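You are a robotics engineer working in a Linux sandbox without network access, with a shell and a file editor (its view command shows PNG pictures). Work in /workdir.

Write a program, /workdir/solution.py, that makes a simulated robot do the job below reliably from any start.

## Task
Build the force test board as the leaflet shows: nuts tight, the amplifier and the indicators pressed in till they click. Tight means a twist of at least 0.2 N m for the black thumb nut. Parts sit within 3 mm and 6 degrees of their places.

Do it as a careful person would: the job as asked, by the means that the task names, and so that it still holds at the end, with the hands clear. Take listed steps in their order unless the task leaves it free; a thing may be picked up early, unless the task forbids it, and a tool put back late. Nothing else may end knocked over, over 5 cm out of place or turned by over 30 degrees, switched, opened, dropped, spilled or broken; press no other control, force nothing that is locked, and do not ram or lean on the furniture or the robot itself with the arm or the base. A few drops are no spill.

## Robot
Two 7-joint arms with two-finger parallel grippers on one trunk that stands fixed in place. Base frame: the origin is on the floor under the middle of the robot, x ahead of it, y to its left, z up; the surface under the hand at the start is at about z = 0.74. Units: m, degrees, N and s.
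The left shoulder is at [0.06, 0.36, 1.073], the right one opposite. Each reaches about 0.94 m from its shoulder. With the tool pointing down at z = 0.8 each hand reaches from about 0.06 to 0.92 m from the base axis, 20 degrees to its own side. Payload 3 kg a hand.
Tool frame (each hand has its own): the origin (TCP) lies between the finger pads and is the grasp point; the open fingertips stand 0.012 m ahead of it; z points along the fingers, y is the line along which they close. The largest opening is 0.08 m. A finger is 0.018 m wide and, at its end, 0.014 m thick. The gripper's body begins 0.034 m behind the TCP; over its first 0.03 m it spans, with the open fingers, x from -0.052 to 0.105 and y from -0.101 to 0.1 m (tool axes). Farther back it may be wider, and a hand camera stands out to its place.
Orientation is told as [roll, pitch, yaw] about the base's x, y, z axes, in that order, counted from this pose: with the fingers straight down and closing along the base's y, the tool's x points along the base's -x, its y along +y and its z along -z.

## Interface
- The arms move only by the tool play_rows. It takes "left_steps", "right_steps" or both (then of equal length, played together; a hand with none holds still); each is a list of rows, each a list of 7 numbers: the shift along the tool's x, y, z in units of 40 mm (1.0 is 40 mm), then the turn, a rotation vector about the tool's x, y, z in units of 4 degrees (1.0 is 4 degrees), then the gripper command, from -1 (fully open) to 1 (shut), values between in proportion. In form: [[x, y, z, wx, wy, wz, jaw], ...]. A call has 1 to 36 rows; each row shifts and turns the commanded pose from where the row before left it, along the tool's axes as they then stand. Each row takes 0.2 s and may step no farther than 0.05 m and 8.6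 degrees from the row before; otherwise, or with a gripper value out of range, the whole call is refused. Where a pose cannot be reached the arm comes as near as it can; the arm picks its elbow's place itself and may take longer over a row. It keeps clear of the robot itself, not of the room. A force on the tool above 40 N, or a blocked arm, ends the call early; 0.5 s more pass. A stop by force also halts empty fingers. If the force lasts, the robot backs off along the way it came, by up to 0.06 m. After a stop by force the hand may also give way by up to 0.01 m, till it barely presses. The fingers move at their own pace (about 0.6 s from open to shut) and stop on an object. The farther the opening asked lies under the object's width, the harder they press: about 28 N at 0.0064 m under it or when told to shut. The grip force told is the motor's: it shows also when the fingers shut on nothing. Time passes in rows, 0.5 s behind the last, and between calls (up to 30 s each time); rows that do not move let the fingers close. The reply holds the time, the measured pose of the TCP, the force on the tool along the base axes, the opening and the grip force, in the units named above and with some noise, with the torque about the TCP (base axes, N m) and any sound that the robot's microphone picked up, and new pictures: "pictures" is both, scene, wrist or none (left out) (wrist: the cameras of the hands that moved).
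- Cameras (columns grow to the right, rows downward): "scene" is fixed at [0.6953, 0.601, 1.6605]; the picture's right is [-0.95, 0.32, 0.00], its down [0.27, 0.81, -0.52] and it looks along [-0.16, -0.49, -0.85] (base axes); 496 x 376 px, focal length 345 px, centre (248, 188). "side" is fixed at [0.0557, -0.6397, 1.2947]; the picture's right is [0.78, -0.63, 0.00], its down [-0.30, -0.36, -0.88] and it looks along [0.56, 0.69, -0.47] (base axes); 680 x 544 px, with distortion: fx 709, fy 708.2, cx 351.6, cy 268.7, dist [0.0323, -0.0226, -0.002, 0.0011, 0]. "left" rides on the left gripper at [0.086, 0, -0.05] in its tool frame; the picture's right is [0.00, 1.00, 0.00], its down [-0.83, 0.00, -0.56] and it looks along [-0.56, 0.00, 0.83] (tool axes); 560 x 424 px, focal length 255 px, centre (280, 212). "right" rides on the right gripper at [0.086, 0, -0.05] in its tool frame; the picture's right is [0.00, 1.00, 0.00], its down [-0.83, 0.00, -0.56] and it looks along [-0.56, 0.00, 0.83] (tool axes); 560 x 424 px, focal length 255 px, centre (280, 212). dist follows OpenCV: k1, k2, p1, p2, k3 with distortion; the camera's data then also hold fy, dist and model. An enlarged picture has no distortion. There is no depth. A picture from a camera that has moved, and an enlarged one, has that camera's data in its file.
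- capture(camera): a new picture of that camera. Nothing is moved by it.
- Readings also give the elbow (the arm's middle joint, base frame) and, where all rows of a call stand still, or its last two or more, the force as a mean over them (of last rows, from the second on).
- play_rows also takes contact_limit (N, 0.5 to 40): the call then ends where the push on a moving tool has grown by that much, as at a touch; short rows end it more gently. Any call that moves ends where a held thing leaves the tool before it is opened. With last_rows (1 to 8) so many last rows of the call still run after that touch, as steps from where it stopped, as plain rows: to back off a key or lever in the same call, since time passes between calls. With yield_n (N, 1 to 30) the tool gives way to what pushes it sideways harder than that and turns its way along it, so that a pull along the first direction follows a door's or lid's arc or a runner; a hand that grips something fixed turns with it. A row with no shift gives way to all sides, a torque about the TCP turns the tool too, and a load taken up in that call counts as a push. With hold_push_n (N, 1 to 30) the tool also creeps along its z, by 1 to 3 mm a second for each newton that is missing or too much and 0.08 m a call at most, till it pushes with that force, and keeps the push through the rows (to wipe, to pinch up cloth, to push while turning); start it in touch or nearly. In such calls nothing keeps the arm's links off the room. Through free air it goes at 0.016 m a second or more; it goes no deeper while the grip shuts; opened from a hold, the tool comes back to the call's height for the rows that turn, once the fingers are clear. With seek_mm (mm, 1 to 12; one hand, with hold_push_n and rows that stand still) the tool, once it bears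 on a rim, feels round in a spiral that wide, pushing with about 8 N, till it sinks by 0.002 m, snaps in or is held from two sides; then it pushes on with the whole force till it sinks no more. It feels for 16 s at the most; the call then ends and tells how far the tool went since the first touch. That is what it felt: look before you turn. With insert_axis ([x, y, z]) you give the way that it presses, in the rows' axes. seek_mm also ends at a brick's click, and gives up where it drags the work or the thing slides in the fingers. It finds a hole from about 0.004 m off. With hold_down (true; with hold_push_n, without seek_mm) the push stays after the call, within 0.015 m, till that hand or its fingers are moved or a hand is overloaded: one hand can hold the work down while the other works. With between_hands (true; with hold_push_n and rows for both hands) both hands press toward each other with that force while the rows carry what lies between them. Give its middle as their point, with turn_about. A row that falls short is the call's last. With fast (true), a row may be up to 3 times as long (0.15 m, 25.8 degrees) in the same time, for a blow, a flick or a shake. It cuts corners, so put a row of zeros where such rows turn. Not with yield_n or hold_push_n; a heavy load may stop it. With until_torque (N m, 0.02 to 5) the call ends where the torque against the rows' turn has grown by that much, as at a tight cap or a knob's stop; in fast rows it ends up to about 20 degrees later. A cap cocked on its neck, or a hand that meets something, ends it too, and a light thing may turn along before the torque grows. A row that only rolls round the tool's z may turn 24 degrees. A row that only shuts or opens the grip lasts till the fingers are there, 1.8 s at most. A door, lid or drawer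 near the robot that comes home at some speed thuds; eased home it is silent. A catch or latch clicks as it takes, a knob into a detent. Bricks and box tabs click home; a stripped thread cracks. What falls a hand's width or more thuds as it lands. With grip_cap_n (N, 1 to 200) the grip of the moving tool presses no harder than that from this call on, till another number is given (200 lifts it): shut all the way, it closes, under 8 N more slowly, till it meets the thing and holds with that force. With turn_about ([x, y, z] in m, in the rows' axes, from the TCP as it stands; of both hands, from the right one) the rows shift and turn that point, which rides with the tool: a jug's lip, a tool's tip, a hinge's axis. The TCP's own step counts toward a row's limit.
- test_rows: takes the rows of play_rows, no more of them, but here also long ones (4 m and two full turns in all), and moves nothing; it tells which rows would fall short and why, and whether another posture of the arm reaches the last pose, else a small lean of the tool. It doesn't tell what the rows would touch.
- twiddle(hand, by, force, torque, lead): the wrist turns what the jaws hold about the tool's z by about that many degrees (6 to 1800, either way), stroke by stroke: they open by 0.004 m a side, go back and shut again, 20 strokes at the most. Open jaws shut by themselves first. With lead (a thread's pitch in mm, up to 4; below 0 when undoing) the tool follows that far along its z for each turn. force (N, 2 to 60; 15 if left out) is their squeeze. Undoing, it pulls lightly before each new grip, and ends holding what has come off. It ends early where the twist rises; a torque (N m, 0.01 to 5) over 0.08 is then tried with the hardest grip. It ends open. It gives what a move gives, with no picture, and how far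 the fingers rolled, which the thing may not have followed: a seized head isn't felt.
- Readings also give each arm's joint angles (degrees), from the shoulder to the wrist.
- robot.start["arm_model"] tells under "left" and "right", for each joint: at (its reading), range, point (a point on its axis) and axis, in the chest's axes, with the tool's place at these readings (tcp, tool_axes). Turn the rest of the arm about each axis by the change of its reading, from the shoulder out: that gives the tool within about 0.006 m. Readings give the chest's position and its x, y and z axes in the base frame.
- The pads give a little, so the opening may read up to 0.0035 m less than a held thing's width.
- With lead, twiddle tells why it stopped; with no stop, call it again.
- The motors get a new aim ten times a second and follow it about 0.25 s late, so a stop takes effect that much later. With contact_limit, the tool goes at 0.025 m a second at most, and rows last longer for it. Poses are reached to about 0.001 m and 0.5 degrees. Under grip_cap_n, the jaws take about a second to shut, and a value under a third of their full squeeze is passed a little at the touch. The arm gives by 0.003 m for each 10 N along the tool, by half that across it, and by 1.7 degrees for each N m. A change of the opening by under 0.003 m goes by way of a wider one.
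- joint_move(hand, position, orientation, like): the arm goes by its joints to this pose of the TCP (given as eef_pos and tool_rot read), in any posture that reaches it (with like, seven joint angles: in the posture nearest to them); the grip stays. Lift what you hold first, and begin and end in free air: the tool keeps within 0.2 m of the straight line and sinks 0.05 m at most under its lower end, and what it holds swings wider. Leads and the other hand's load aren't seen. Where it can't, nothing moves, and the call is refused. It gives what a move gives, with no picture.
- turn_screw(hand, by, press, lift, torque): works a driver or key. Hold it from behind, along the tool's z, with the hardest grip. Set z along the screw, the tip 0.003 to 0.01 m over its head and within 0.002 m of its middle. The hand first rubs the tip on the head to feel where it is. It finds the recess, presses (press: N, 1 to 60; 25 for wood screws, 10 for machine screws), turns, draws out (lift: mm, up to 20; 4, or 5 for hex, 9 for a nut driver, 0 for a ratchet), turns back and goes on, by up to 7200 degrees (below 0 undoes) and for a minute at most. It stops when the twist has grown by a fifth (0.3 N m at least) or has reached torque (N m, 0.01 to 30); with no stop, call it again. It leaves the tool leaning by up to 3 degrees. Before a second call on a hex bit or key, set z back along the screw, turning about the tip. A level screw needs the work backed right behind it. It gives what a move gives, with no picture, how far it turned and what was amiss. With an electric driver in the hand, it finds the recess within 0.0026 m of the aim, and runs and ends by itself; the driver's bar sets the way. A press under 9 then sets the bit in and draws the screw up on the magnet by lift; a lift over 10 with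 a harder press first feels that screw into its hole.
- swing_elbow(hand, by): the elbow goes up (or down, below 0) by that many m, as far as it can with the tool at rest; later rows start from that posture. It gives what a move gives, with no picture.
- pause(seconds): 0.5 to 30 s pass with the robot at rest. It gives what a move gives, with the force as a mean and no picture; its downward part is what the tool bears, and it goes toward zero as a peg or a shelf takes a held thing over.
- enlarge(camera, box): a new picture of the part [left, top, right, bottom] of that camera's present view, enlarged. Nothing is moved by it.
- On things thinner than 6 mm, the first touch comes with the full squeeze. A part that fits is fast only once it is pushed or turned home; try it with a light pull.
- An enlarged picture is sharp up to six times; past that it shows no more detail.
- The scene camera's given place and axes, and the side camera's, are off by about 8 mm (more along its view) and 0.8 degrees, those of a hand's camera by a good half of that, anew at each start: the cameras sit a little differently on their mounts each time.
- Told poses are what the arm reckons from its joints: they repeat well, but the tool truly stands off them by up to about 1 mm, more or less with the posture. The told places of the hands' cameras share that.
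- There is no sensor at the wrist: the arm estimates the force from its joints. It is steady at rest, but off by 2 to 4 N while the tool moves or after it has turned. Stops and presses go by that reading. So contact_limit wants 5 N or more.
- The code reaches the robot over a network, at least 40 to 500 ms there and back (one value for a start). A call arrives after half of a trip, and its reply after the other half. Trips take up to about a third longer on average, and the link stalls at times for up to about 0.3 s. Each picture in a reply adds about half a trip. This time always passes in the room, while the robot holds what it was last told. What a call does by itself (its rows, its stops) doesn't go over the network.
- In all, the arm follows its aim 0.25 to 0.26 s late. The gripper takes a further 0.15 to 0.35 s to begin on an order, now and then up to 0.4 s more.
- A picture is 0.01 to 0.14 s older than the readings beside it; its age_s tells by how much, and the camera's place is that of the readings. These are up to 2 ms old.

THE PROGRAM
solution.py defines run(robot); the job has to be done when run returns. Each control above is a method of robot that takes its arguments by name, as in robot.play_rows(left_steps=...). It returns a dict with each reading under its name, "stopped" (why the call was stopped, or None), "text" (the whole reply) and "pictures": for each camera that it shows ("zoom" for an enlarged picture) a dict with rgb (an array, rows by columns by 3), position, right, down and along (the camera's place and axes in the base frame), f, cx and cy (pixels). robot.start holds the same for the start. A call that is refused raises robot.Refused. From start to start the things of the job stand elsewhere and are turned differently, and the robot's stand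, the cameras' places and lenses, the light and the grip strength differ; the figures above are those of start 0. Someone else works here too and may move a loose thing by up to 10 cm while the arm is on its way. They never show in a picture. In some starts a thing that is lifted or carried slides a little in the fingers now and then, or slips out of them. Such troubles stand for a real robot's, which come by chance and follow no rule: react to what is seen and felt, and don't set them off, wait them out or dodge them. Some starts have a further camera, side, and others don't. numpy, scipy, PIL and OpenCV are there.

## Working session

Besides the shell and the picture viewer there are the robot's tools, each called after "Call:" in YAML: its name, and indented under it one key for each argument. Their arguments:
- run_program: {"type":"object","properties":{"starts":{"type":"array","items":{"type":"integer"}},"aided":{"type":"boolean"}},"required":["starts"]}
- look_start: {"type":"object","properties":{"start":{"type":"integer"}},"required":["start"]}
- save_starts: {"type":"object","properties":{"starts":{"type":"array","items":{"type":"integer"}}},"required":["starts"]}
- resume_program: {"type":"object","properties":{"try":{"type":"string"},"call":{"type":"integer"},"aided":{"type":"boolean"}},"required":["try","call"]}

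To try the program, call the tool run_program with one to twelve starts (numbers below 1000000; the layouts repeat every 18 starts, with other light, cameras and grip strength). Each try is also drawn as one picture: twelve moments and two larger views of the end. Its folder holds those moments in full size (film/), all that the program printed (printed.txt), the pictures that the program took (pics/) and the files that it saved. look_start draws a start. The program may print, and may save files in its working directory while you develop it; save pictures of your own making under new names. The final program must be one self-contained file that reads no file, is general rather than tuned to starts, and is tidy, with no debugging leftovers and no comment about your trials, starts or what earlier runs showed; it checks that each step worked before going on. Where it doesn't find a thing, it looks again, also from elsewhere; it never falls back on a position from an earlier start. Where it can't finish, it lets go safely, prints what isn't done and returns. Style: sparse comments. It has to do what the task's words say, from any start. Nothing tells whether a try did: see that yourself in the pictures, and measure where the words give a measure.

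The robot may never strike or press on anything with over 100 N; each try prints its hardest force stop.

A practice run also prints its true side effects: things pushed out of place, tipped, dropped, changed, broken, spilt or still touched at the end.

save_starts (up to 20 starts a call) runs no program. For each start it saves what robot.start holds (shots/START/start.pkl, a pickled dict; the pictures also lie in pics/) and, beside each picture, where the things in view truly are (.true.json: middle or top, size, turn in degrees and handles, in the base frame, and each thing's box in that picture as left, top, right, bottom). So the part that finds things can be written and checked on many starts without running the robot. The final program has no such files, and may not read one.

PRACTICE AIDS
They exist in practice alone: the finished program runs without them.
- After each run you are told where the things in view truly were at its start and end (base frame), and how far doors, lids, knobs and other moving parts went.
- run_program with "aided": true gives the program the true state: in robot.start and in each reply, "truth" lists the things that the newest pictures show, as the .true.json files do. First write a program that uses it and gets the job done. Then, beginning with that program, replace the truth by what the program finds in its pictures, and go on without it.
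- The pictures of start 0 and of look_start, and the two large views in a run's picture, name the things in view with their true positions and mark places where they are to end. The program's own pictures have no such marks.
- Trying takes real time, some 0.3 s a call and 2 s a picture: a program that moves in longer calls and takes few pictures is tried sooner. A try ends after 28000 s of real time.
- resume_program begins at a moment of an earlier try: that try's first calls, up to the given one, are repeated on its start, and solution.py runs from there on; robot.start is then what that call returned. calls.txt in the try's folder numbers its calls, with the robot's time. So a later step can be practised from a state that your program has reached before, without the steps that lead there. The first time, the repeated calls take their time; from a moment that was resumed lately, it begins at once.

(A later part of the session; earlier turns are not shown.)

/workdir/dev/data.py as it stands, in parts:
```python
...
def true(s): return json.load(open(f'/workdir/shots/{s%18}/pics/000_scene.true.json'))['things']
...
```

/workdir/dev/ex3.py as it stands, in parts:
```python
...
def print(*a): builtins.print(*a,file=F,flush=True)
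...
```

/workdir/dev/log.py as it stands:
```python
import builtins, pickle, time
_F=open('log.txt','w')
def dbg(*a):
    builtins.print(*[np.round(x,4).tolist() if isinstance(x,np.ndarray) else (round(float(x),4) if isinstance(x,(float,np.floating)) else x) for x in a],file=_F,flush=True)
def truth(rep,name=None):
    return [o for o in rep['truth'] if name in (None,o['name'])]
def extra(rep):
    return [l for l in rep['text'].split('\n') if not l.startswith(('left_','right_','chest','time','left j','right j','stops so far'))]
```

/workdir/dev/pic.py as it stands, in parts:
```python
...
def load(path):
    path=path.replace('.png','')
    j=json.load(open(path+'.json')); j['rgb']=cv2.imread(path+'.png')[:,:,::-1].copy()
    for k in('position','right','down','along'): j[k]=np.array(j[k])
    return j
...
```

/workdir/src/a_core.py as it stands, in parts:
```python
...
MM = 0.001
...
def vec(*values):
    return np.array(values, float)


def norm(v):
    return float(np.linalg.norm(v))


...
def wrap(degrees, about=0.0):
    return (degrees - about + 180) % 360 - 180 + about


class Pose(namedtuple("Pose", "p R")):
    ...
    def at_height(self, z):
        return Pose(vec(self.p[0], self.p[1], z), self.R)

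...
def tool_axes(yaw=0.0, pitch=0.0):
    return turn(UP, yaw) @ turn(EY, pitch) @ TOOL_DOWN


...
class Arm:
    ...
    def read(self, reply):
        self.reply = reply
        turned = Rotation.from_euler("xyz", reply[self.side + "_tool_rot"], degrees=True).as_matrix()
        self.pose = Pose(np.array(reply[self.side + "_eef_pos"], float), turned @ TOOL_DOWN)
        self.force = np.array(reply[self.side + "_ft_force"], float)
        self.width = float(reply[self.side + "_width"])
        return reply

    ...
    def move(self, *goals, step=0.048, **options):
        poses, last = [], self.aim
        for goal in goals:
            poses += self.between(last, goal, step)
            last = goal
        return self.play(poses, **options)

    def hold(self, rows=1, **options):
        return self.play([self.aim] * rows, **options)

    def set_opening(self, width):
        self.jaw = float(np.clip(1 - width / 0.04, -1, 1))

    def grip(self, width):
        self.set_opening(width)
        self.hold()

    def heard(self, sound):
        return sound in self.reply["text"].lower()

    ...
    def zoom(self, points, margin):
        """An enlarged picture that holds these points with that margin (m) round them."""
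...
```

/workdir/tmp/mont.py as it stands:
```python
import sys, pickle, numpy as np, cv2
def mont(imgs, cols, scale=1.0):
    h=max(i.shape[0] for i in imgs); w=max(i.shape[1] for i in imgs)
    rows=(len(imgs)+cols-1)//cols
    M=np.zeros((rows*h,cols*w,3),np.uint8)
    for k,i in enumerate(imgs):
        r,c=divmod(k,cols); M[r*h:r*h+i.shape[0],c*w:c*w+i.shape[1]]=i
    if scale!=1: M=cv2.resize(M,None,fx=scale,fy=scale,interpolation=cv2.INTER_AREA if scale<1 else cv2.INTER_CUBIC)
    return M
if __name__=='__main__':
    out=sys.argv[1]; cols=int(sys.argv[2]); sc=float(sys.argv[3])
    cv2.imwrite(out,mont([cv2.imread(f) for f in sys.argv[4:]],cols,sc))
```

```bash
cd /workdir && ls start0/pics shots/0 shots/0/pics && python tmp/mont.py tmp/m.png 2 1.3 start0/pics/000_scene.png start0/pics/000_side.png start0/pics/000_left.png start0/pics/000_right.png && python -c "
import json
for s in range(18):
    T=json.load(open(f'shots/{s}/pics/000_scene.true.json'))['things']
    B=[o for o in T if o['name']=='force board base'][0]['centre']
    print(s,'B',B[:2],len(T))
    print('   ',' | '.join('%s %d,%d,%d y%d t%d'%(o['name'].replace('indicator','ind').replace('black thumb ','').replace('rubber ','').replace('brass ','').replace('white lamp ','')[:9],round(1e3*(o['centre'][0]-B[0])),round(1e3*(o['centre'][1]-B[1])),round(1e3*o['centre'][2]),o.get('yaw',0),o.get('tilt',0)) for o in T if o['name']!='force board base'))
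"
```

```text
shots/0:
pics
start.pkl

shots/0/pics:
000_left.json
000_left.png
000_left.true.json
000_right.json
000_right.png
000_right.true.json
000_scene.json
000_scene.png
000_scene.true.json
000_side.json
000_side.png
000_side.true.json

start0/pics:
000_left.json
000_left.png
000_right.json
000_right.png
000_scene.json
000_scene.png
000_side.json
000_side.png
0 B [0.59, 0.105] 16
    damper -103,-102,750 y37 t16 | load cell -43,265,758 y-56 t0 | spacer 12,156,754 y-75 t0 | damper -101,55,750 y-1 t17 | load cell 193,327,748 y74 t0 | spacer 65,210,754 y-109 t0 | panel 125,0,766 y-90 t0 | nut 25,-324,757 y-158 t0 | nut 35,-263,757 y-88 t0 | green amp -102,-358,752 y75 t28 | red ind 76,-300,761 y-98 t0 | red ind 151,-276,761 y137 t0 | green ind 75,-81,761 y151 t0 | red ind 117,-426,751 y-130 t0 | red ind 228,-208,747 y-86 t90
1 B [0.64, 0.105] 16
    damper 58,164,755 y-19 t0 | load cell 91,386,758 y-139 t0 | spacer 18,291,754 y-132 t0 | damper -92,43,752 y-77 t24 | load cell 191,250,753 y47 t19 | spacer 216,393,744 y-6 t0 | panel 125,0,766 y-90 t0 | nut 169,-288,757 y115 t0 | nut -52,-302,757 y121 t0 | green amp 52,-422,752 y-138 t0 | red ind -103,-369,751 y-119 t0 | red ind -54,-445,747 y179 t90 | green ind -77,-138,761 y-30 t0 | red ind 187,55,747 y-91 t90 | red ind 157,-431,751 y-127 t0
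2 B [0.64, -0.145] 16
    damper -128,415,745 y-45 t0 | load cell 164,284,758 y-104 t0 | spacer -162,352,744 y5 t0 | damper 46,334,755 y-75 t0 | load cell 193,378,748 y-167 t0 | spacer -50,188,754 y-149 t0 | panel 125,0,766 y-90 t0 | nut 186,-19,749 y152 t19 | nut -73,-397,752 y158 t52 | green amp -95,-317,758 y132 t37 | red ind -141,-214,747 y-95 t90 | red ind 34,-449,747 y-165 t90 | green ind -63,-93,761 y-56 t0 | red ind 49,-272,761 y-116 t0 | red ind 191,-83,751 y149 t0
3 B [0.64, 0.055] 16
    damper -98,298,751 y-177 t19 | load cell -9,239,758 y14 t0 | spacer 33,309,754 y-108 t0 | damper 144,335,755 y-151 t0 | load cell -103,35,748 y38 t0 | spacer 120,398,750 y135 t33 | panel 125,0,766 y-90 t0 | nut 140,-323,757 y80 t0 | nut 169,-386,757 y65 t0 | green amp -51,-233,762 y-86 t0 | red ind 73,-95,761 y146 t0 | red ind 53,-278,761 y-143 t0 | green ind 32,-217,761 y-99 t0 | red ind 62,-58,761 y176 t0 | red ind 187,-234,751 y-136 t0
4 B [0.64, 0.055] 16
    damper -59,162,755 y-99 t0 | load cell 107,396,756 y-25 t32 | spacer 171,332,754 y-81 t0 | damper 125,249,755 y-147 t0 | load cell -61,222,758 y170 t0 | spacer -43,444,744 y104 t0 | panel 125,0,766 y-90 t0 | nut 215,-304,747 y129 t0 | nut 70,-212,757 y146 t0 | green amp -1,-425,752 y-167 t0 | red ind 185,5,751 y145 t0 | red ind 57,-268,761 y146 t0 | green ind -83,-166,761 y-156 t0 | red ind -190,26,747 y-91 t90 | red ind -141,-376,747 y86 t90
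5 B [0.64, 0.205] 16
    damper 100,212,755 y97 t0 | load cell 0,395,756 y-152 t34 | spacer 179,427,744 y30 t0 | damper -72,82,755 y91 t0 | load cell -90,246,756 y-92 t34 | spacer 85,-7,754 y-168 t0 | panel 125,0,766 y-90 t0 | nut -109,-102,747 y44 t0 | nut 211,-383,747 y144 t180 | green amp -44,-178,762 y-117 t0 | red ind 4,-440,751 y21 t0 | red ind -44,-359,761 y172 t0 | green ind 73,-206,761 y27 t0 | red ind 120,-313,761 y-103 t0 | red ind -31,-404,751 y45 t0
6 B [0.64, 0.105] 16
    damper 76,103,755 y87 t0 | load cell 39,263,758 y-19 t0 | spacer -74,306,754 y-39 t0 | damper 134,148,755 y178 t0 | load cell 103,410,748 y-99 t0 | spacer -109,62,744 y-128 t0 | panel 125,0,766 y-90 t0 | nut -109,-111,747 y29 t0 | nut 141,-436,747 y122 t0 | green amp -87,-264,757 y12 t19 | red ind 155,-332,761 y134 t0 | red ind 10,-422,751 y-57 t0 | green ind 189,-262,751 y133 t0 | red ind 207,-15,751 y35 t146 | red ind 96,-361,761 y-38 t0
7 B [0.59, 0.155] 16
    damper -26,368,755 y165 t0 | load cell 47,248,758 y132 t0 | spacer -96,204,752 y-93 t90 | damper -96,267,751 y129 t20 | load cell 131,385,758 y-23 t0 | spacer 249,347,744 y105 t0 | panel 125,0,766 y-90 t0 | nut 24,-382,757 y90 t0 | nut -73,-277,757 y-131 t0 | green amp 168,-219,758 y-1 t18 | red ind 37,-224,761 y-134 t0 | red ind 194,-293,751 y130 t0 | green ind 190,-148,747 y143 t90 | red ind 134,-404,751 y18 t0 | red ind 45,-434,751 y46 t0
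8 B [0.59, 0.105] 16
    damper 169,228,755 y34 t0 | load cell 78,398,755 y-115 t28 | spacer 54,329,754 y41 t0 | damper 78,42,755 y1 t0 | load cell 53,280,758 y177 t0 | spacer -34,162,754 y-11 t0 | panel 125,0,766 y-90 t0 | nut 189,-401,747 y-161 t0 | nut 36,-240,757 y-179 t0 | green amp -78,-173,762 y60 t0 | red ind 47,-192,761 y-89 t0 | red ind 99,-441,747 y-152 t90 | green ind 43,-437,751 y14 t0 | red ind -61,-11,761 y168 t0 | red ind -52,-384,761 y-92 t0
9 B [0.59, 0.055] 16
    damper -111,291,745 y70 t0 | load cell 174,289,758 y40 t0 | spacer -127,164,744 y-7 t0 | damper 97,393,754 y74 t30 | load cell 171,385,758 y-85 t0 | spacer 14,276,754 y83 t0 | panel 125,0,766 y-90 t0 | nut -96,-369,750 y-24 t19 | nut 55,-234,757 y149 t0 | green amp -112,-243,752 y47 t28 | red ind -98,23,751 y162 t0 | red ind 19,-183,761 y19 t0 | green ind -6,-385,761 y156 t0 | red ind -39,-223,761 y-99 t0 | red ind -4,-351,761 y40 t0
10 B [0.59, 0.005] 16
    damper 160,174,755 y44 t0 | load cell 60,402,754 y-119 t22 | spacer 102,174,754 y-144 t0 | damper -91,354,753 y-83 t26 | load cell 122,304,758 y143 t0 | spacer -12,377,754 y165 t0 | panel 125,0,766 y-90 t0 | nut 143,-226,757 y12 t0 | nut -24,-240,757 y-17 t0 | green amp 80,-261,762 y87 t28 | red ind 187,-356,751 y-28 t0 | red ind 69,-410,751 y46 t0 | green ind -195,-342,747 y-79 t90 | red ind 59,-115,761 y0 t0 | red ind 144,-354,761 y-76 t0
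11 B [0.59, 0.105] 16
    damper 185,267,751 y5 t21 | load cell -28,381,758 y68 t0 | spacer 57,286,754 y172 t0 | damper 153,202,755 y-105 t0 | load cell -74,272,758 y75 t0 | spacer 76,353,754 y-179 t0 | panel 125,0,766 y-90 t0 | nut 183,-293,752 y-165 t48 | nut 165,-188,757 y-141 t0 | green amp -101,-382,755 y-62 t90 | red ind 18,-261,761 y-88 t0 | red ind -67,-168,761 y-133 t0 | green ind -15,-411,751 y-63 t0 | red ind -67,-96,761 y175 t0 | red ind 193,-345,751 y113 t0
12 B [0.59, 0.205] 16
    damper -89,-48,753 y62 t28 | load cell -75,181,758 y46 t0 | spacer 70,387,754 y172 t0 | damper -161,166,745 y-65 t0 | load cell 195,301,748 y18 t0 | spacer 59,310,754 y175 t0 | panel 125,0,766 y-90 t0 | nut -43,-157,757 y75 t0 | nut 128,-426,747 y-145 t0 | green amp 179,-336,757 y-29 t19 | red ind 77,-107,761 y-179 t0 | red ind -63,-249,761 y-173 t0 | green ind 58,-178,761 y168 t0 | red ind 57,-349,761 y-24 t0 | red ind 34,-405,751 y86 t0
13 B [0.59, 0.205] 16
    damper -79,150,755 y-180 t0 | load cell 41,417,748 y-54 t0 | spacer 113,359,754 y-85 t0 | damper -71,218,755 y-30 t0 | load cell 171,328,758 y73 t0 | spacer 69,109,754 y72 t0 | panel 125,0,766 y-90 t0 | nut 191,-256,747 y82 t0 | nut 73,-427,747 y23 t0 | green amp -113,55,752 y22 t28 | red ind 63,-266,761 y-51 t0 | red ind 0,-437,751 y106 t0 | green ind -52,-366,761 y135 t0 | red ind -84,-205,761 y3 t0 | red ind -68,-418,751 y-21 t0
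14 B [0.64, 0.105] 16
    damper -128,-121,745 y76 t0 | load cell -59,342,758 y130 t0 | spacer 191,327,744 y-15 t0 | damper 31,280,755 y154 t0 | load cell -104,167,748 y71 t0 | spacer 30,367,754 y103 t0 | panel 125,0,766 y-90 t0 | nut -101,17,747 y-143 t0 | nut -1,-441,747 y86 t0 | green amp -92,-404,752 y133 t28 | red ind 49,-357,761 y149 t0 | red ind 72,-60,761 y-9 t0 | green ind 51,-439,751 y-177 t0 | red ind 189,-344,751 y10 t0 | red ind 157,-369,761 y-2 t0
15 B [0.59, 0.105] 16
    damper 34,165,755 y-70 t0 | load cell -103,190,753 y88 t17 | spacer 218,273,744 y-74 t0 | damper -89,45,753 y-12 t29 | load cell 189,333,753 y-167 t20 | spacer 136,308,754 y-36 t0 | panel 125,0,766 y-90 t0 | nut 141,-193,757 y161 t0 | nut 87,-387,757 y20 t0 | green amp -86,-175,757 y12 t20 | red ind -107,-229,751 y-91 t0 | red ind -66,-230,761 y-145 t0 | green ind 87,-432,751 y-175 t0 | red ind 190,-55,751 y-10 t0 | red ind 224,-234,751 y-108 t0
16 B [0.59, 0.105] 16
    damper -114,198,745 y-3 t0 | load cell 4,291,758 y-84 t0 | spacer 50,362,754 y37 t0 | damper 116,237,755 y-14 t0 | load cell 202,306,748 y-21 t0 | spacer 185,105,750 y72 t28 | panel 125,0,766 y-90 t0 | nut -47,-427,747 y46 t0 | nut -72,-87,757 y-44 t0 | green amp -21,-368,762 y150 t0 | red ind 25,-439,751 y-34 t0 | red ind -69,-167,761 y-177 t0 | green ind 187,-177,751 y10 t0 | red ind 49,-216,761 y143 t0 | red ind -104,-26,751 y-22 t0
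17 B [0.64, 0.055] 16
    damper -63,332,755 y172 t0 | load cell 164,312,758 y12 t0 | spacer 94,363,754 y118 t0 | damper 75,211,755 y89 t0 | load cell -53,191,758 y-8 t0 | spacer -19,379,754 y-177 t0 | panel 125,0,766 y-90 t0 | nut -27,-428,747 y-146 t0 | nut 125,-430,747 y58 t0 | green amp 44,-411,752 y38 t27 | red ind 144,-264,761 y159 t0 | red ind -94,-121,751 y143 t0 | green ind -3,-350,761 y-164 t0 | red ind 26,-286,761 y12 t0 | red ind 193,-159,751 y-86 t0
```

View /workdir/tmp/m.png

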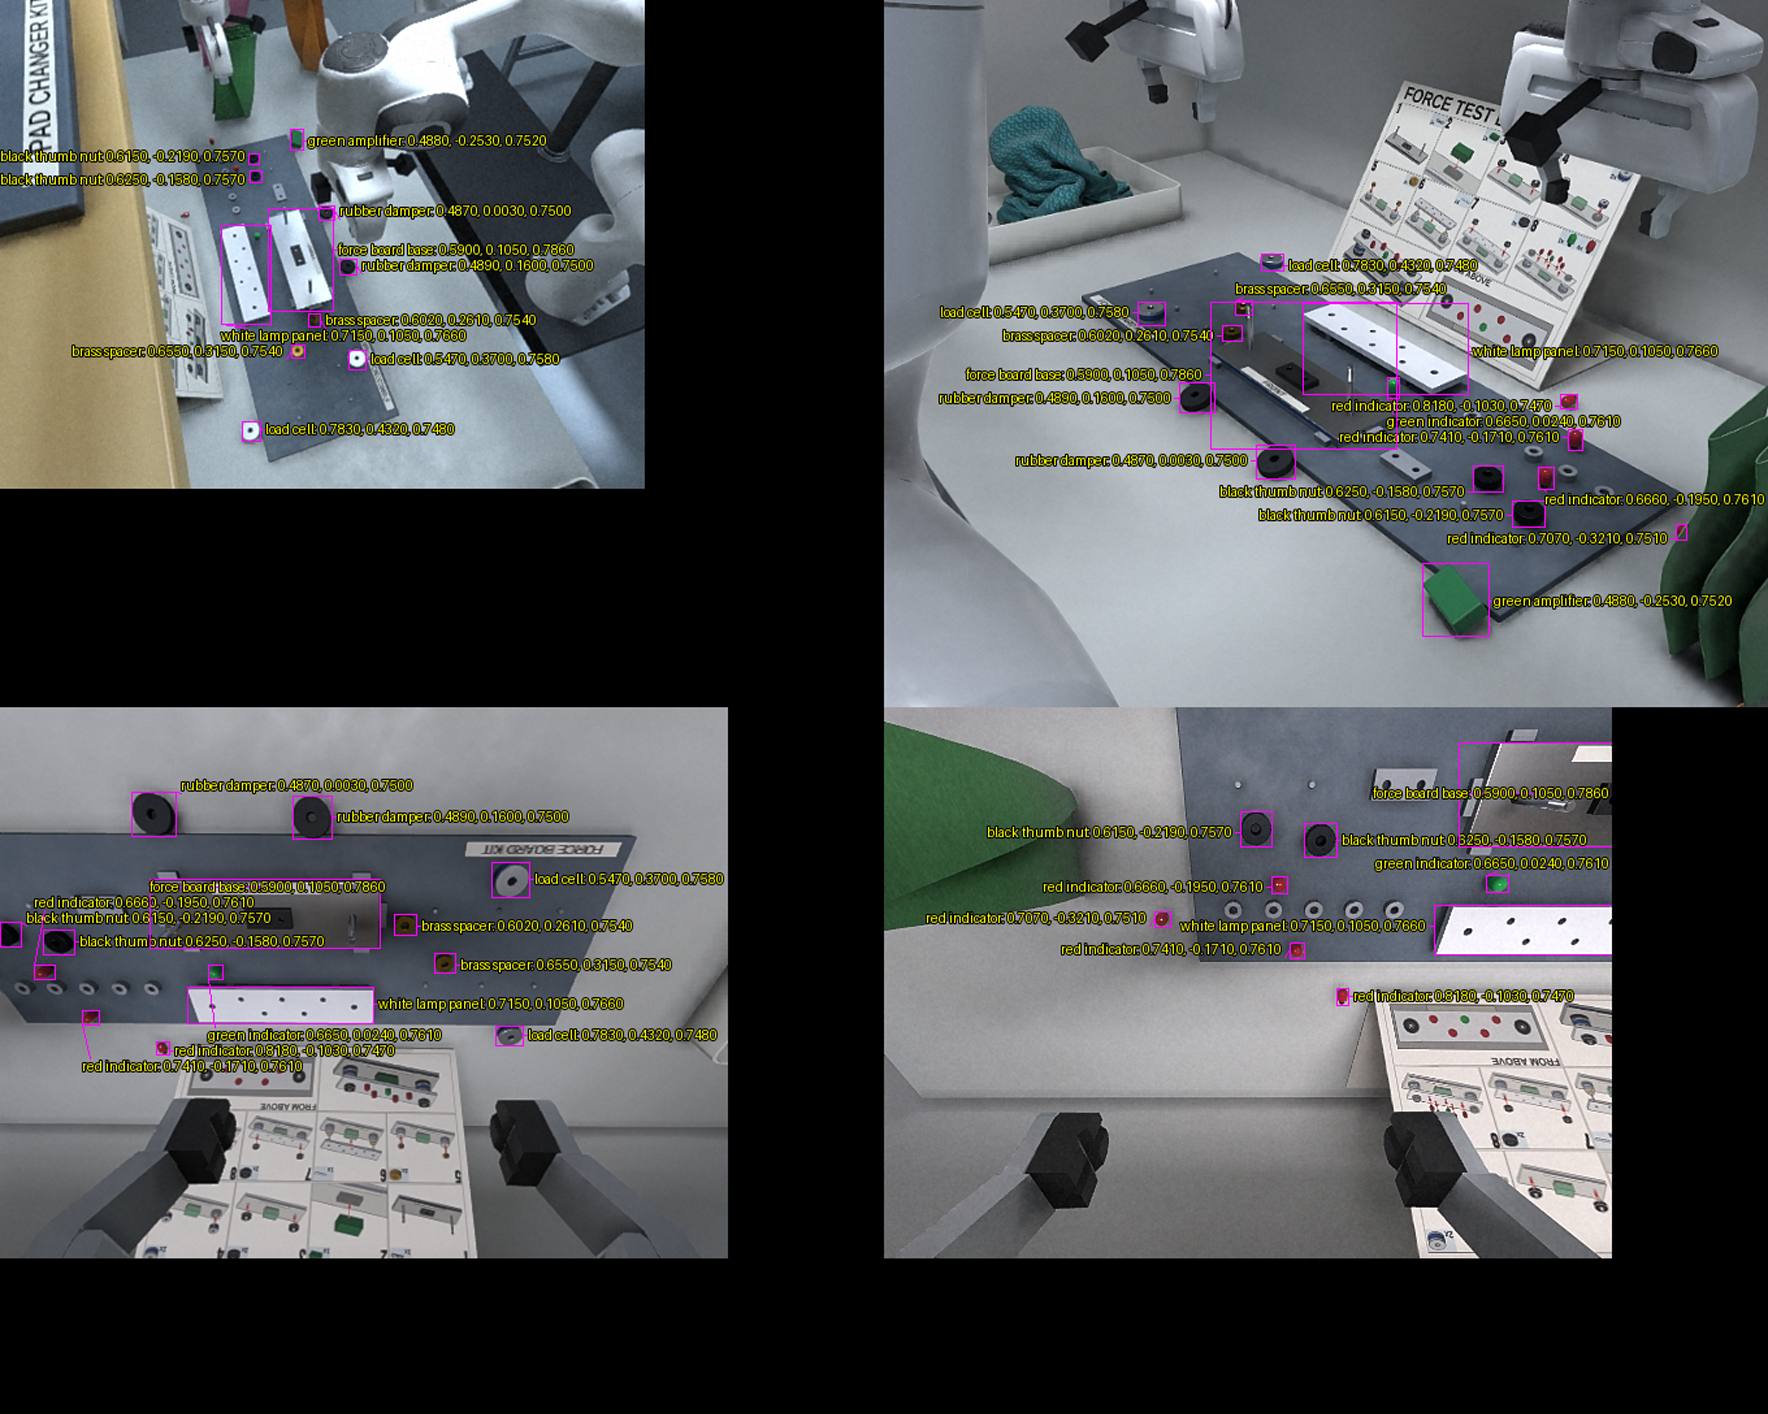

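```bash
cd /workdir && cat > dev/ex5.py <<'EOF'
def run(robot):
    T=robot.start
    L,Rr=Arm(robot,'left'),Arm(robot,'right')
    park=lambda A:Pose(vec(0.40,A.sign*0.46,1.06),tool_axes(0))
    def tr(name):
        return truth(robot.capture(camera='scene'),name)
    def st(tag,A): dbg(tag,'t',A.reply['time'],A.pose.p,'F',A.force,'w',A.width,A.reply['stopped'],extra(A.reply))
    L.move(park(L)); Rr.move(park(Rr))
    B=np.array(tr('force board base')[0]['centre']); B[2]=0
    def fresh(o):
        c=tr(o['name']); 
        return min(c,key=lambda k:norm(np.array(k['centre'])-o['centre'])) if c else o
    def pick(A,o,dz,yaw,w):
        for _ in range(3):
            p=np.array(o['centre']); A.set_opening(w)
            A.move(A.aim.at_height(max(0.9,A.aim.p[2])),Pose(vec(p[0],p[1],0.9),tool_axes(yaw)),Pose(p+[0,0,0.05],tool_axes(yaw)))
            A.hold(); c=truth(robot.capture(camera=A.side),o['name'])
            o2=min(c,key=lambda k:norm(np.array(k['centre'])-o['centre'])) if c else fresh(o)
            if norm(np.array(o2['centre'])-p)<0.002: break
            o=o2
        A.move(Pose(p+[0,0,dz],tool_axes(yaw)),contact_limit=10); A.grip(0); st('grip '+o['name'],A)
        A.move(A.aim.at_height(0.88))
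    def held(A,name):
        A.hold(); c=truth(robot.capture(camera=A.side),name)
        o=min(c,key=lambda k:norm(np.array(k['centre'])-A.pose.p)); dbg('  held',o,A.pose.p)
        return np.array(o['centre'])-A.pose.p,o
    def over(A,p,yaw,name,z):
        A.move(Pose(vec(p[0],p[1],0.88),tool_axes(yaw)),Pose(vec(p[0],p[1],z),tool_axes(yaw)))
        d,o=held(A,name); A.move(Pose(vec(p[0]-d[0],p[1]-d[1],z),tool_axes(yaw))); return d,o
    all_=T['truth']
    amp=[o for o in all_ if 'amp' in o['name']][0]; dbg(amp)
    if amp['tilt']==0:
        A=Rr; pick(A,amp,0.010,wrap(amp['yaw']*2)/2,0.05)
        d,o=over(A,B,90,amp['name'],0.805)
        A.move(A.aim.at_height(0.775),contact_limit=6); st('amp down',A)
        for f in (5,10,15,20,28):
            A.hold(5,hold_push_n=f); st('amp push %d'%f,A); held(A,amp['name'])
            if A.heard('click'): break
        A.grip(0.045); A.move(A.aim.at_height(0.9)); A.move(park(A)); dbg(tr(amp['name']))
    A=L
    for name,w,dz in(('rubber damper',0.055,0.009),('load cell',0.05,0.006),('brass spacer',0.04,0.0095)):
        for s,o in zip((-1,1),[o for o in all_ if o['name']==name]):
            pick(A,o,dz,0,w); over(A,B+[0,s*0.095,0],0,name,0.845)
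            ok=A.move(A.aim.at_height(0.815),contact_limit=8); st('ring',A)
            if not ok and A.pose.p[2]>0.82: A.hold(2,hold_push_n=8,seek_mm=4); st('seek',A)
            A.grip(w); A.move(A.aim.at_height(0.9))
    o=tr('white lamp panel')[0]; pick(A,o,0.002,-90,0.075)
    d,o=over(A,B,-90,o['name'],0.84)
    ok=A.move(A.aim.at_height(0.795),contact_limit=8); st('panel',A); held(A,o['name'])
    if A.pose.p[2]>0.81: A.hold(2,hold_push_n=8,seek_mm=4); st('seek',A); held(A,o['name'])
    A.grip(0.075); A.move(A.aim.at_height(0.9),park(A))
    dbg(truth(robot.capture(camera='scene')))
    A=Rr
    for s,o in zip((-1,1),[o for o in all_ if 'nut' in o['name']]):
        pick(A,o,0.0075,0,0.045); over(A,B+[0,s*0.095,0],0,o['name'],0.845)
        ok=A.move(A.aim.at_height(0.81),contact_limit=6); st('nut',A); held(A,o['name'])
        A.zoom(A.pose.p,0.03)
        for k in range(5):
            try: A.read(robot.twiddle(hand=A.side,by=1800,lead=1.25,torque=0.3)); A.aim=A.pose; st('twiddle',A); held(A,o['name'])
            except robot.Refused as e: dbg(e); break
            if 'twist' in A.reply['text']: break
        A.set_opening(0.045); A.hold(); A.move(A.aim.at_height(0.9))
    holes=[(-12,0),(-12,54),(12,27),(12,-27),(-12,-54)]
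    inds=sorted([o for o in all_ if 'ind' in o['name']],key=lambda o:o['name'])
    for h,o in zip(holes,inds):
        if o['tilt']: continue
        pick(A,o,0.009,90,0.03); over(A,B+vec(*h,0)*MM,90,o['name'],0.833)
        ok=A.move(A.aim.at_height(0.81),contact_limit=5); st('ind',A); held(A,o['name'])
        for f in (5,10,15,20,28):
            if A.heard('click'): break
            A.hold(5,hold_push_n=f); st('ind push %d'%f,A); c=A.heard('click'); held(A,o['name'])
            if c: break
        A.grip(0.03); A.move(A.aim.at_height(0.9))
    A.move(park(A))
    dbg(truth(robot.capture(camera='scene')))
EOF
cat src/a_core.py dev/log.py dev/ex5.py > solution.py; python -c "
import json;print([o for o in json.load(open('shots/16/pics/000_scene.true.json'))['things'] if 'amp' in o['name']])"
```

```text
[{'name': 'rubber damper', 'centre': [0.476, 0.303, 0.745], 'size': [0.038, 0.038, 0.01], 'yaw': -3.0, 'tilt': 0, 'foot_top_z': [0.74, 0.75], 'box': [267, 228, 286, 246]}, {'name': 'rubber damper', 'centre': [0.706, 0.342, 0.755], 'size': [0.038, 0.038, 0.01], 'yaw': -14.0, 'tilt': 0, 'foot_top_z': [0.75, 0.76], 'box': [157, 269, 178, 289]}, {'name': 'white lamp panel', 'centre': [0.715, 0.105, 0.766], 'size': [0.24, 0.055, 0.008], 'yaw': -90.0, 'tilt': 0, 'foot_top_z': [0.762, 0.77], 'box': [125, 144, 166, 232]}, {'name': 'green amplifier', 'centre': [0.569, -0.263, 0.762], 'size': [0.052, 0.03, 0.025], 'yaw': 150.0, 'tilt': 0, 'foot_top_z': [0.75, 0.775], 'box': [168, 70, 189, 83]}]
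```

Call:
run_program:
  starts: [16,17]
  aided: true

```text
start 16: the program crashed; ended at 5 s after 3 calls; force stops 0; side effects: none; picture: runs/008_start16/film.png
truly, at the start (base frame, m): rubber damper middle [0.476, 0.303, 0.745], turned -3.0 degrees; load cell middle [0.594, 0.396, 0.758], turned -84.0 degrees; brass spacer middle [0.64, 0.467, 0.754], turned 37.0 degrees; rubber damper middle [0.706, 0.342, 0.755], turned -14.0 degrees; load cell middle [0.792, 0.411, 0.748], turned -21.0 degrees; brass spacer middle [0.775, 0.21, 0.75], turned 72.0 degrees; white lamp panel middle [0.715, 0.105, 0.766], turned -90.0 degrees; black thumb nut middle [0.543, -0.322, 0.747], turned 46.0 degrees; black thumb nut middle [0.518, 0.018, 0.757], turned -44.0 degrees; green amplifier middle [0.569, -0.263, 0.762], turned 150.0 degrees; red indicator middle [0.615, -0.334, 0.751], turned -34.0 degrees; red indicator middle [0.521, -0.062, 0.761], turned -177.0 degrees; green indicator middle [0.777, -0.072, 0.751], turned 10.0 degrees; red indicator middle [0.639, -0.111, 0.761], turned 143.0 degrees; red indicator middle [0.486, 0.079, 0.751], turned -22.0 degrees; force board base middle [0.59, 0.105, 0.786], turned -90.0 degrees
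truly, at the end (base frame, m): rubber damper middle [0.476, 0.303, 0.745], turned -3.0 degrees; load cell middle [0.594, 0.396, 0.758], turned -84.0 degrees; brass spacer middle [0.64, 0.467, 0.754], turned 37.0 degrees; rubber damper middle [0.706, 0.342, 0.755], turned -14.0 degrees; load cell middle [0.792, 0.411, 0.748], turned -21.0 degrees; brass spacer middle [0.775, 0.21, 0.75], turned 72.0 degrees; white lamp panel middle [0.715, 0.105, 0.766], turned -90.0 degrees; black thumb nut middle [0.543, -0.322, 0.747], turned 46.0 degrees; black thumb nut middle [0.518, 0.018, 0.757], turned -44.0 degrees; green amplifier middle [0.569, -0.263, 0.762], turned 150.0 degrees; red indicator middle [0.615, -0.334, 0.751], turned -34.0 degrees; red indicator middle [0.521, -0.062, 0.761], turned -177.0 degrees; green indicator middle [0.777, -0.072, 0.751], turned 10.0 degrees; red indicator middle [0.639, -0.111, 0.761], turned 143.0 degrees; red indicator middle [0.486, 0.079, 0.751], turned -22.0 degrees
Traceback (most recent call last):
  File "solution.py", line 294, in run
    B=np.array(tr('force board base')[0]['centre']); B[2]=0
               ~~~~~~~~~~~~~~~~~~~~~~^^^
IndexError: list index out of range

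start 17: the program crashed; ended at 4 s after 3 calls; force stops 0; side effects: none; picture: runs/008_start17/film.png
truly, at the start (base frame, m): rubber damper middle [0.577, 0.387, 0.755], turned 172.0 degrees; load cell middle [0.804, 0.367, 0.758], turned 12.0 degrees; brass spacer middle [0.734, 0.418, 0.754], turned 118.0 degrees; rubber damper middle [0.715, 0.266, 0.755], turned 89.0 degrees; load cell middle [0.587, 0.246, 0.758], turned -8.0 degrees; brass spacer middle [0.621, 0.434, 0.754], turned -177.0 degrees; white lamp panel middle [0.765, 0.055, 0.766], turned -90.0 degrees; black thumb nut middle [0.613, -0.373, 0.747], turned -146.0 degrees; black thumb nut middle [0.765, -0.375, 0.747], turned 58.0 degrees; green amplifier middle [0.684, -0.356, 0.752], turned 38.0 degrees; red indicator middle [0.784, -0.209, 0.761], turned 159.0 degrees; red indicator middle [0.546, -0.066, 0.751], turned 143.0 degrees; green indicator middle [0.637, -0.295, 0.761], turned -164.0 degrees; red indicator middle [0.666, -0.231, 0.761], turned 12.0 degrees; red indicator middle [0.833, -0.104, 0.751], turned -86.0 degrees; force board base middle [0.64, 0.055, 0.786], turned -90.0 degrees
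truly, at the end (base frame, m): rubber damper middle [0.577, 0.387, 0.755], turned 172.0 degrees; load cell middle [0.804, 0.367, 0.758], turned 12.0 degrees; brass spacer middle [0.734, 0.418, 0.754], turned 118.0 degrees; rubber damper middle [0.715, 0.266, 0.755], turned 89.0 degrees; load cell middle [0.587, 0.246, 0.758], turned -8.0 degrees; brass spacer middle [0.621, 0.434, 0.754], turned -177.0 degrees; white lamp panel middle [0.765, 0.055, 0.766], turned -90.0 degrees; black thumb nut middle [0.613, -0.373, 0.747], turned -146.0 degrees; black thumb nut middle [0.765, -0.375, 0.747], turned 58.0 degrees; green amplifier middle [0.684, -0.356, 0.752], turned 38.0 degrees; red indicator middle [0.784, -0.209, 0.761], turned 159.0 degrees; red indicator middle [0.546, -0.066, 0.751], turned 143.0 degrees; green indicator middle [0.637, -0.295, 0.761], turned -164.0 degrees; red indicator middle [0.666, -0.231, 0.761], turned 12.0 degrees; red indicator middle [0.833, -0.104, 0.751], turned -86.0 degrees
Traceback (most recent call last):
  File "solution.py", line 294, in run
    B=np.array(tr('force board base')[0]['centre']); B[2]=0
               ~~~~~~~~~~~~~~~~~~~~~~^^^
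IndexError: list index out of range
```

```bash
cd /workdir && sed -i "s/B=np.array(tr('force board base')\[0\]/B=np.array(truth(T,'force board base')[0]/; s/o=tr('white lamp panel')\[0\]/o=truth(T,'white lamp panel')[0]/" dev/ex5.py && python - <<'EOF'
s=open('/workdir/dev/ex5.py').read()
s=s.replace("        o=min(c,key=lambda k:norm(np.array(k['centre'])-A.pose.p)); dbg","        c=c or tr(name)\n        if not c: dbg('  no truth'); return np.zeros(3),None\n        o=min(c,key=lambda k:norm(np.array(k['centre'])-A.pose.p)); dbg")
open('/workdir/dev/ex5.py','w').write(s)
EOF
cat src/a_core.py dev/log.py dev/ex5.py > solution.py
```

```text
(no output)
```

Call:
run_program:
  starts: [16,17]
  aided: true

```text
start 16: the program ran to its end; ended at 1037 s after 344 calls; force stops 1, the hardest at 40 N; side effects: none; picture: runs/009_start16/film.png
truly, at the start (base frame, m): rubber damper middle [0.476, 0.303, 0.745], turned -3.0 degrees; load cell middle [0.594, 0.396, 0.758], turned -84.0 degrees; brass spacer middle [0.64, 0.467, 0.754], turned 37.0 degrees; rubber damper middle [0.706, 0.342, 0.755], turned -14.0 degrees; load cell middle [0.792, 0.411, 0.748], turned -21.0 degrees; brass spacer middle [0.775, 0.21, 0.75], turned 72.0 degrees; white lamp panel middle [0.715, 0.105, 0.766], turned -90.0 degrees; black thumb nut middle [0.543, -0.322, 0.747], turned 46.0 degrees; black thumb nut middle [0.518, 0.018, 0.757], turned -44.0 degrees; green amplifier middle [0.569, -0.263, 0.762], turned 150.0 degrees; red indicator middle [0.615, -0.334, 0.751], turned -34.0 degrees; red indicator middle [0.521, -0.062, 0.761], turned -177.0 degrees; green indicator middle [0.777, -0.072, 0.751], turned 10.0 degrees; red indicator middle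 [0.639, -0.111, 0.761], turned 143.0 degrees; red indicator middle [0.486, 0.079, 0.751], turned -22.0 degrees; force board base middle [0.59, 0.105, 0.786], turned -90.0 degrees
truly, at the end (base frame, m): rubber damper middle [0.59, 0.011, 0.767], turned 90.0 degrees; load cell middle [0.59, 0.011, 0.78], turned -84.0 degrees; brass spacer middle [0.59, 0.011, 0.792], turned 37.0 degrees; rubber damper middle [0.591, 0.201, 0.767], turned -14.0 degrees; load cell middle [0.59, 0.201, 0.78], turned -21.0 degrees; brass spacer middle [0.591, 0.201, 0.792], turned 76.0 degrees; white lamp panel middle [0.591, 0.106, 0.801], turned -90.0 degrees; black thumb nut middle [0.59, 0.011, 0.812], turned 25.0 degrees; black thumb nut middle [0.591, 0.201, 0.812], turned -115.0 degrees; green amplifier middle [0.569, -0.263, 0.762], turned 150.0 degrees; red indicator middle [0.579, 0.16, 0.81], turned -45.0 degrees; red indicator middle [0.603, 0.133, 0.809], turned -177.0 degrees; green indicator middle [0.579, 0.106, 0.809], turned 10.0 degrees; red indicator middle [0.603, 0.079, 0.809], turned 143.0 degrees; red indicator middle [0.578, 0.052, 0.809], turned -19.0 degrees

start 17: the program ran to its end; ended at 1037 s after 344 calls; force stops 0; side effects: none; picture: runs/009_start17/film.png
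truly, at the start (base frame, m): rubber damper middle [0.577, 0.387, 0.755], turned 172.0 degrees; load cell middle [0.804, 0.367, 0.758], turned 12.0 degrees; brass spacer middle [0.734, 0.418, 0.754], turned 118.0 degrees; rubber damper middle [0.715, 0.266, 0.755], turned 89.0 degrees; load cell middle [0.587, 0.246, 0.758], turned -8.0 degrees; brass spacer middle [0.621, 0.434, 0.754], turned -177.0 degrees; white lamp panel middle [0.765, 0.055, 0.766], turned -90.0 degrees; black thumb nut middle [0.613, -0.373, 0.747], turned -146.0 degrees; black thumb nut middle [0.765, -0.375, 0.747], turned 58.0 degrees; green amplifier middle [0.684, -0.356, 0.752], turned 38.0 degrees; red indicator middle [0.784, -0.209, 0.761], turned 159.0 degrees; red indicator middle [0.546, -0.066, 0.751], turned 143.0 degrees; green indicator middle [0.637, -0.295, 0.761], turned -164.0 degrees; red indicator middle [0.666, -0.231, 0.761], turned 12.0 degrees; red indicator middle [0.833, -0.104, 0.751], turned -86.0 degrees; force board base middle [0.64, 0.055, 0.786], turned -90.0 degrees
truly, at the end (base frame, m): rubber damper middle [0.641, -0.039, 0.767], turned 172.0 degrees; load cell middle [0.641, -0.039, 0.78], turned 11.0 degrees; brass spacer middle [0.642, -0.038, 0.792], turned 119.0 degrees; rubber damper middle [0.641, 0.151, 0.767], turned 89.0 degrees; load cell middle [0.641, 0.151, 0.78], turned -11.0 degrees; brass spacer middle [0.641, 0.151, 0.792], turned -178.0 degrees; white lamp panel middle [0.642, 0.056, 0.801], turned -90.0 degrees; black thumb nut middle [0.641, -0.039, 0.812], turned -167.0 degrees; black thumb nut middle [0.641, 0.151, 0.812], turned 38.0 degrees; green amplifier middle [0.684, -0.357, 0.752], turned 37.0 degrees; red indicator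 middle [0.63, 0.11, 0.809], turned 158.0 degrees; red indicator middle [0.546, -0.066, 0.751], turned 143.0 degrees; green indicator middle [0.63, 0.056, 0.81], turned -155.0 degrees; red indicator middle [0.654, 0.029, 0.809], turned 12.0 degrees; red indicator middle [0.833, -0.104, 0.751], turned -86.0 degrees
```

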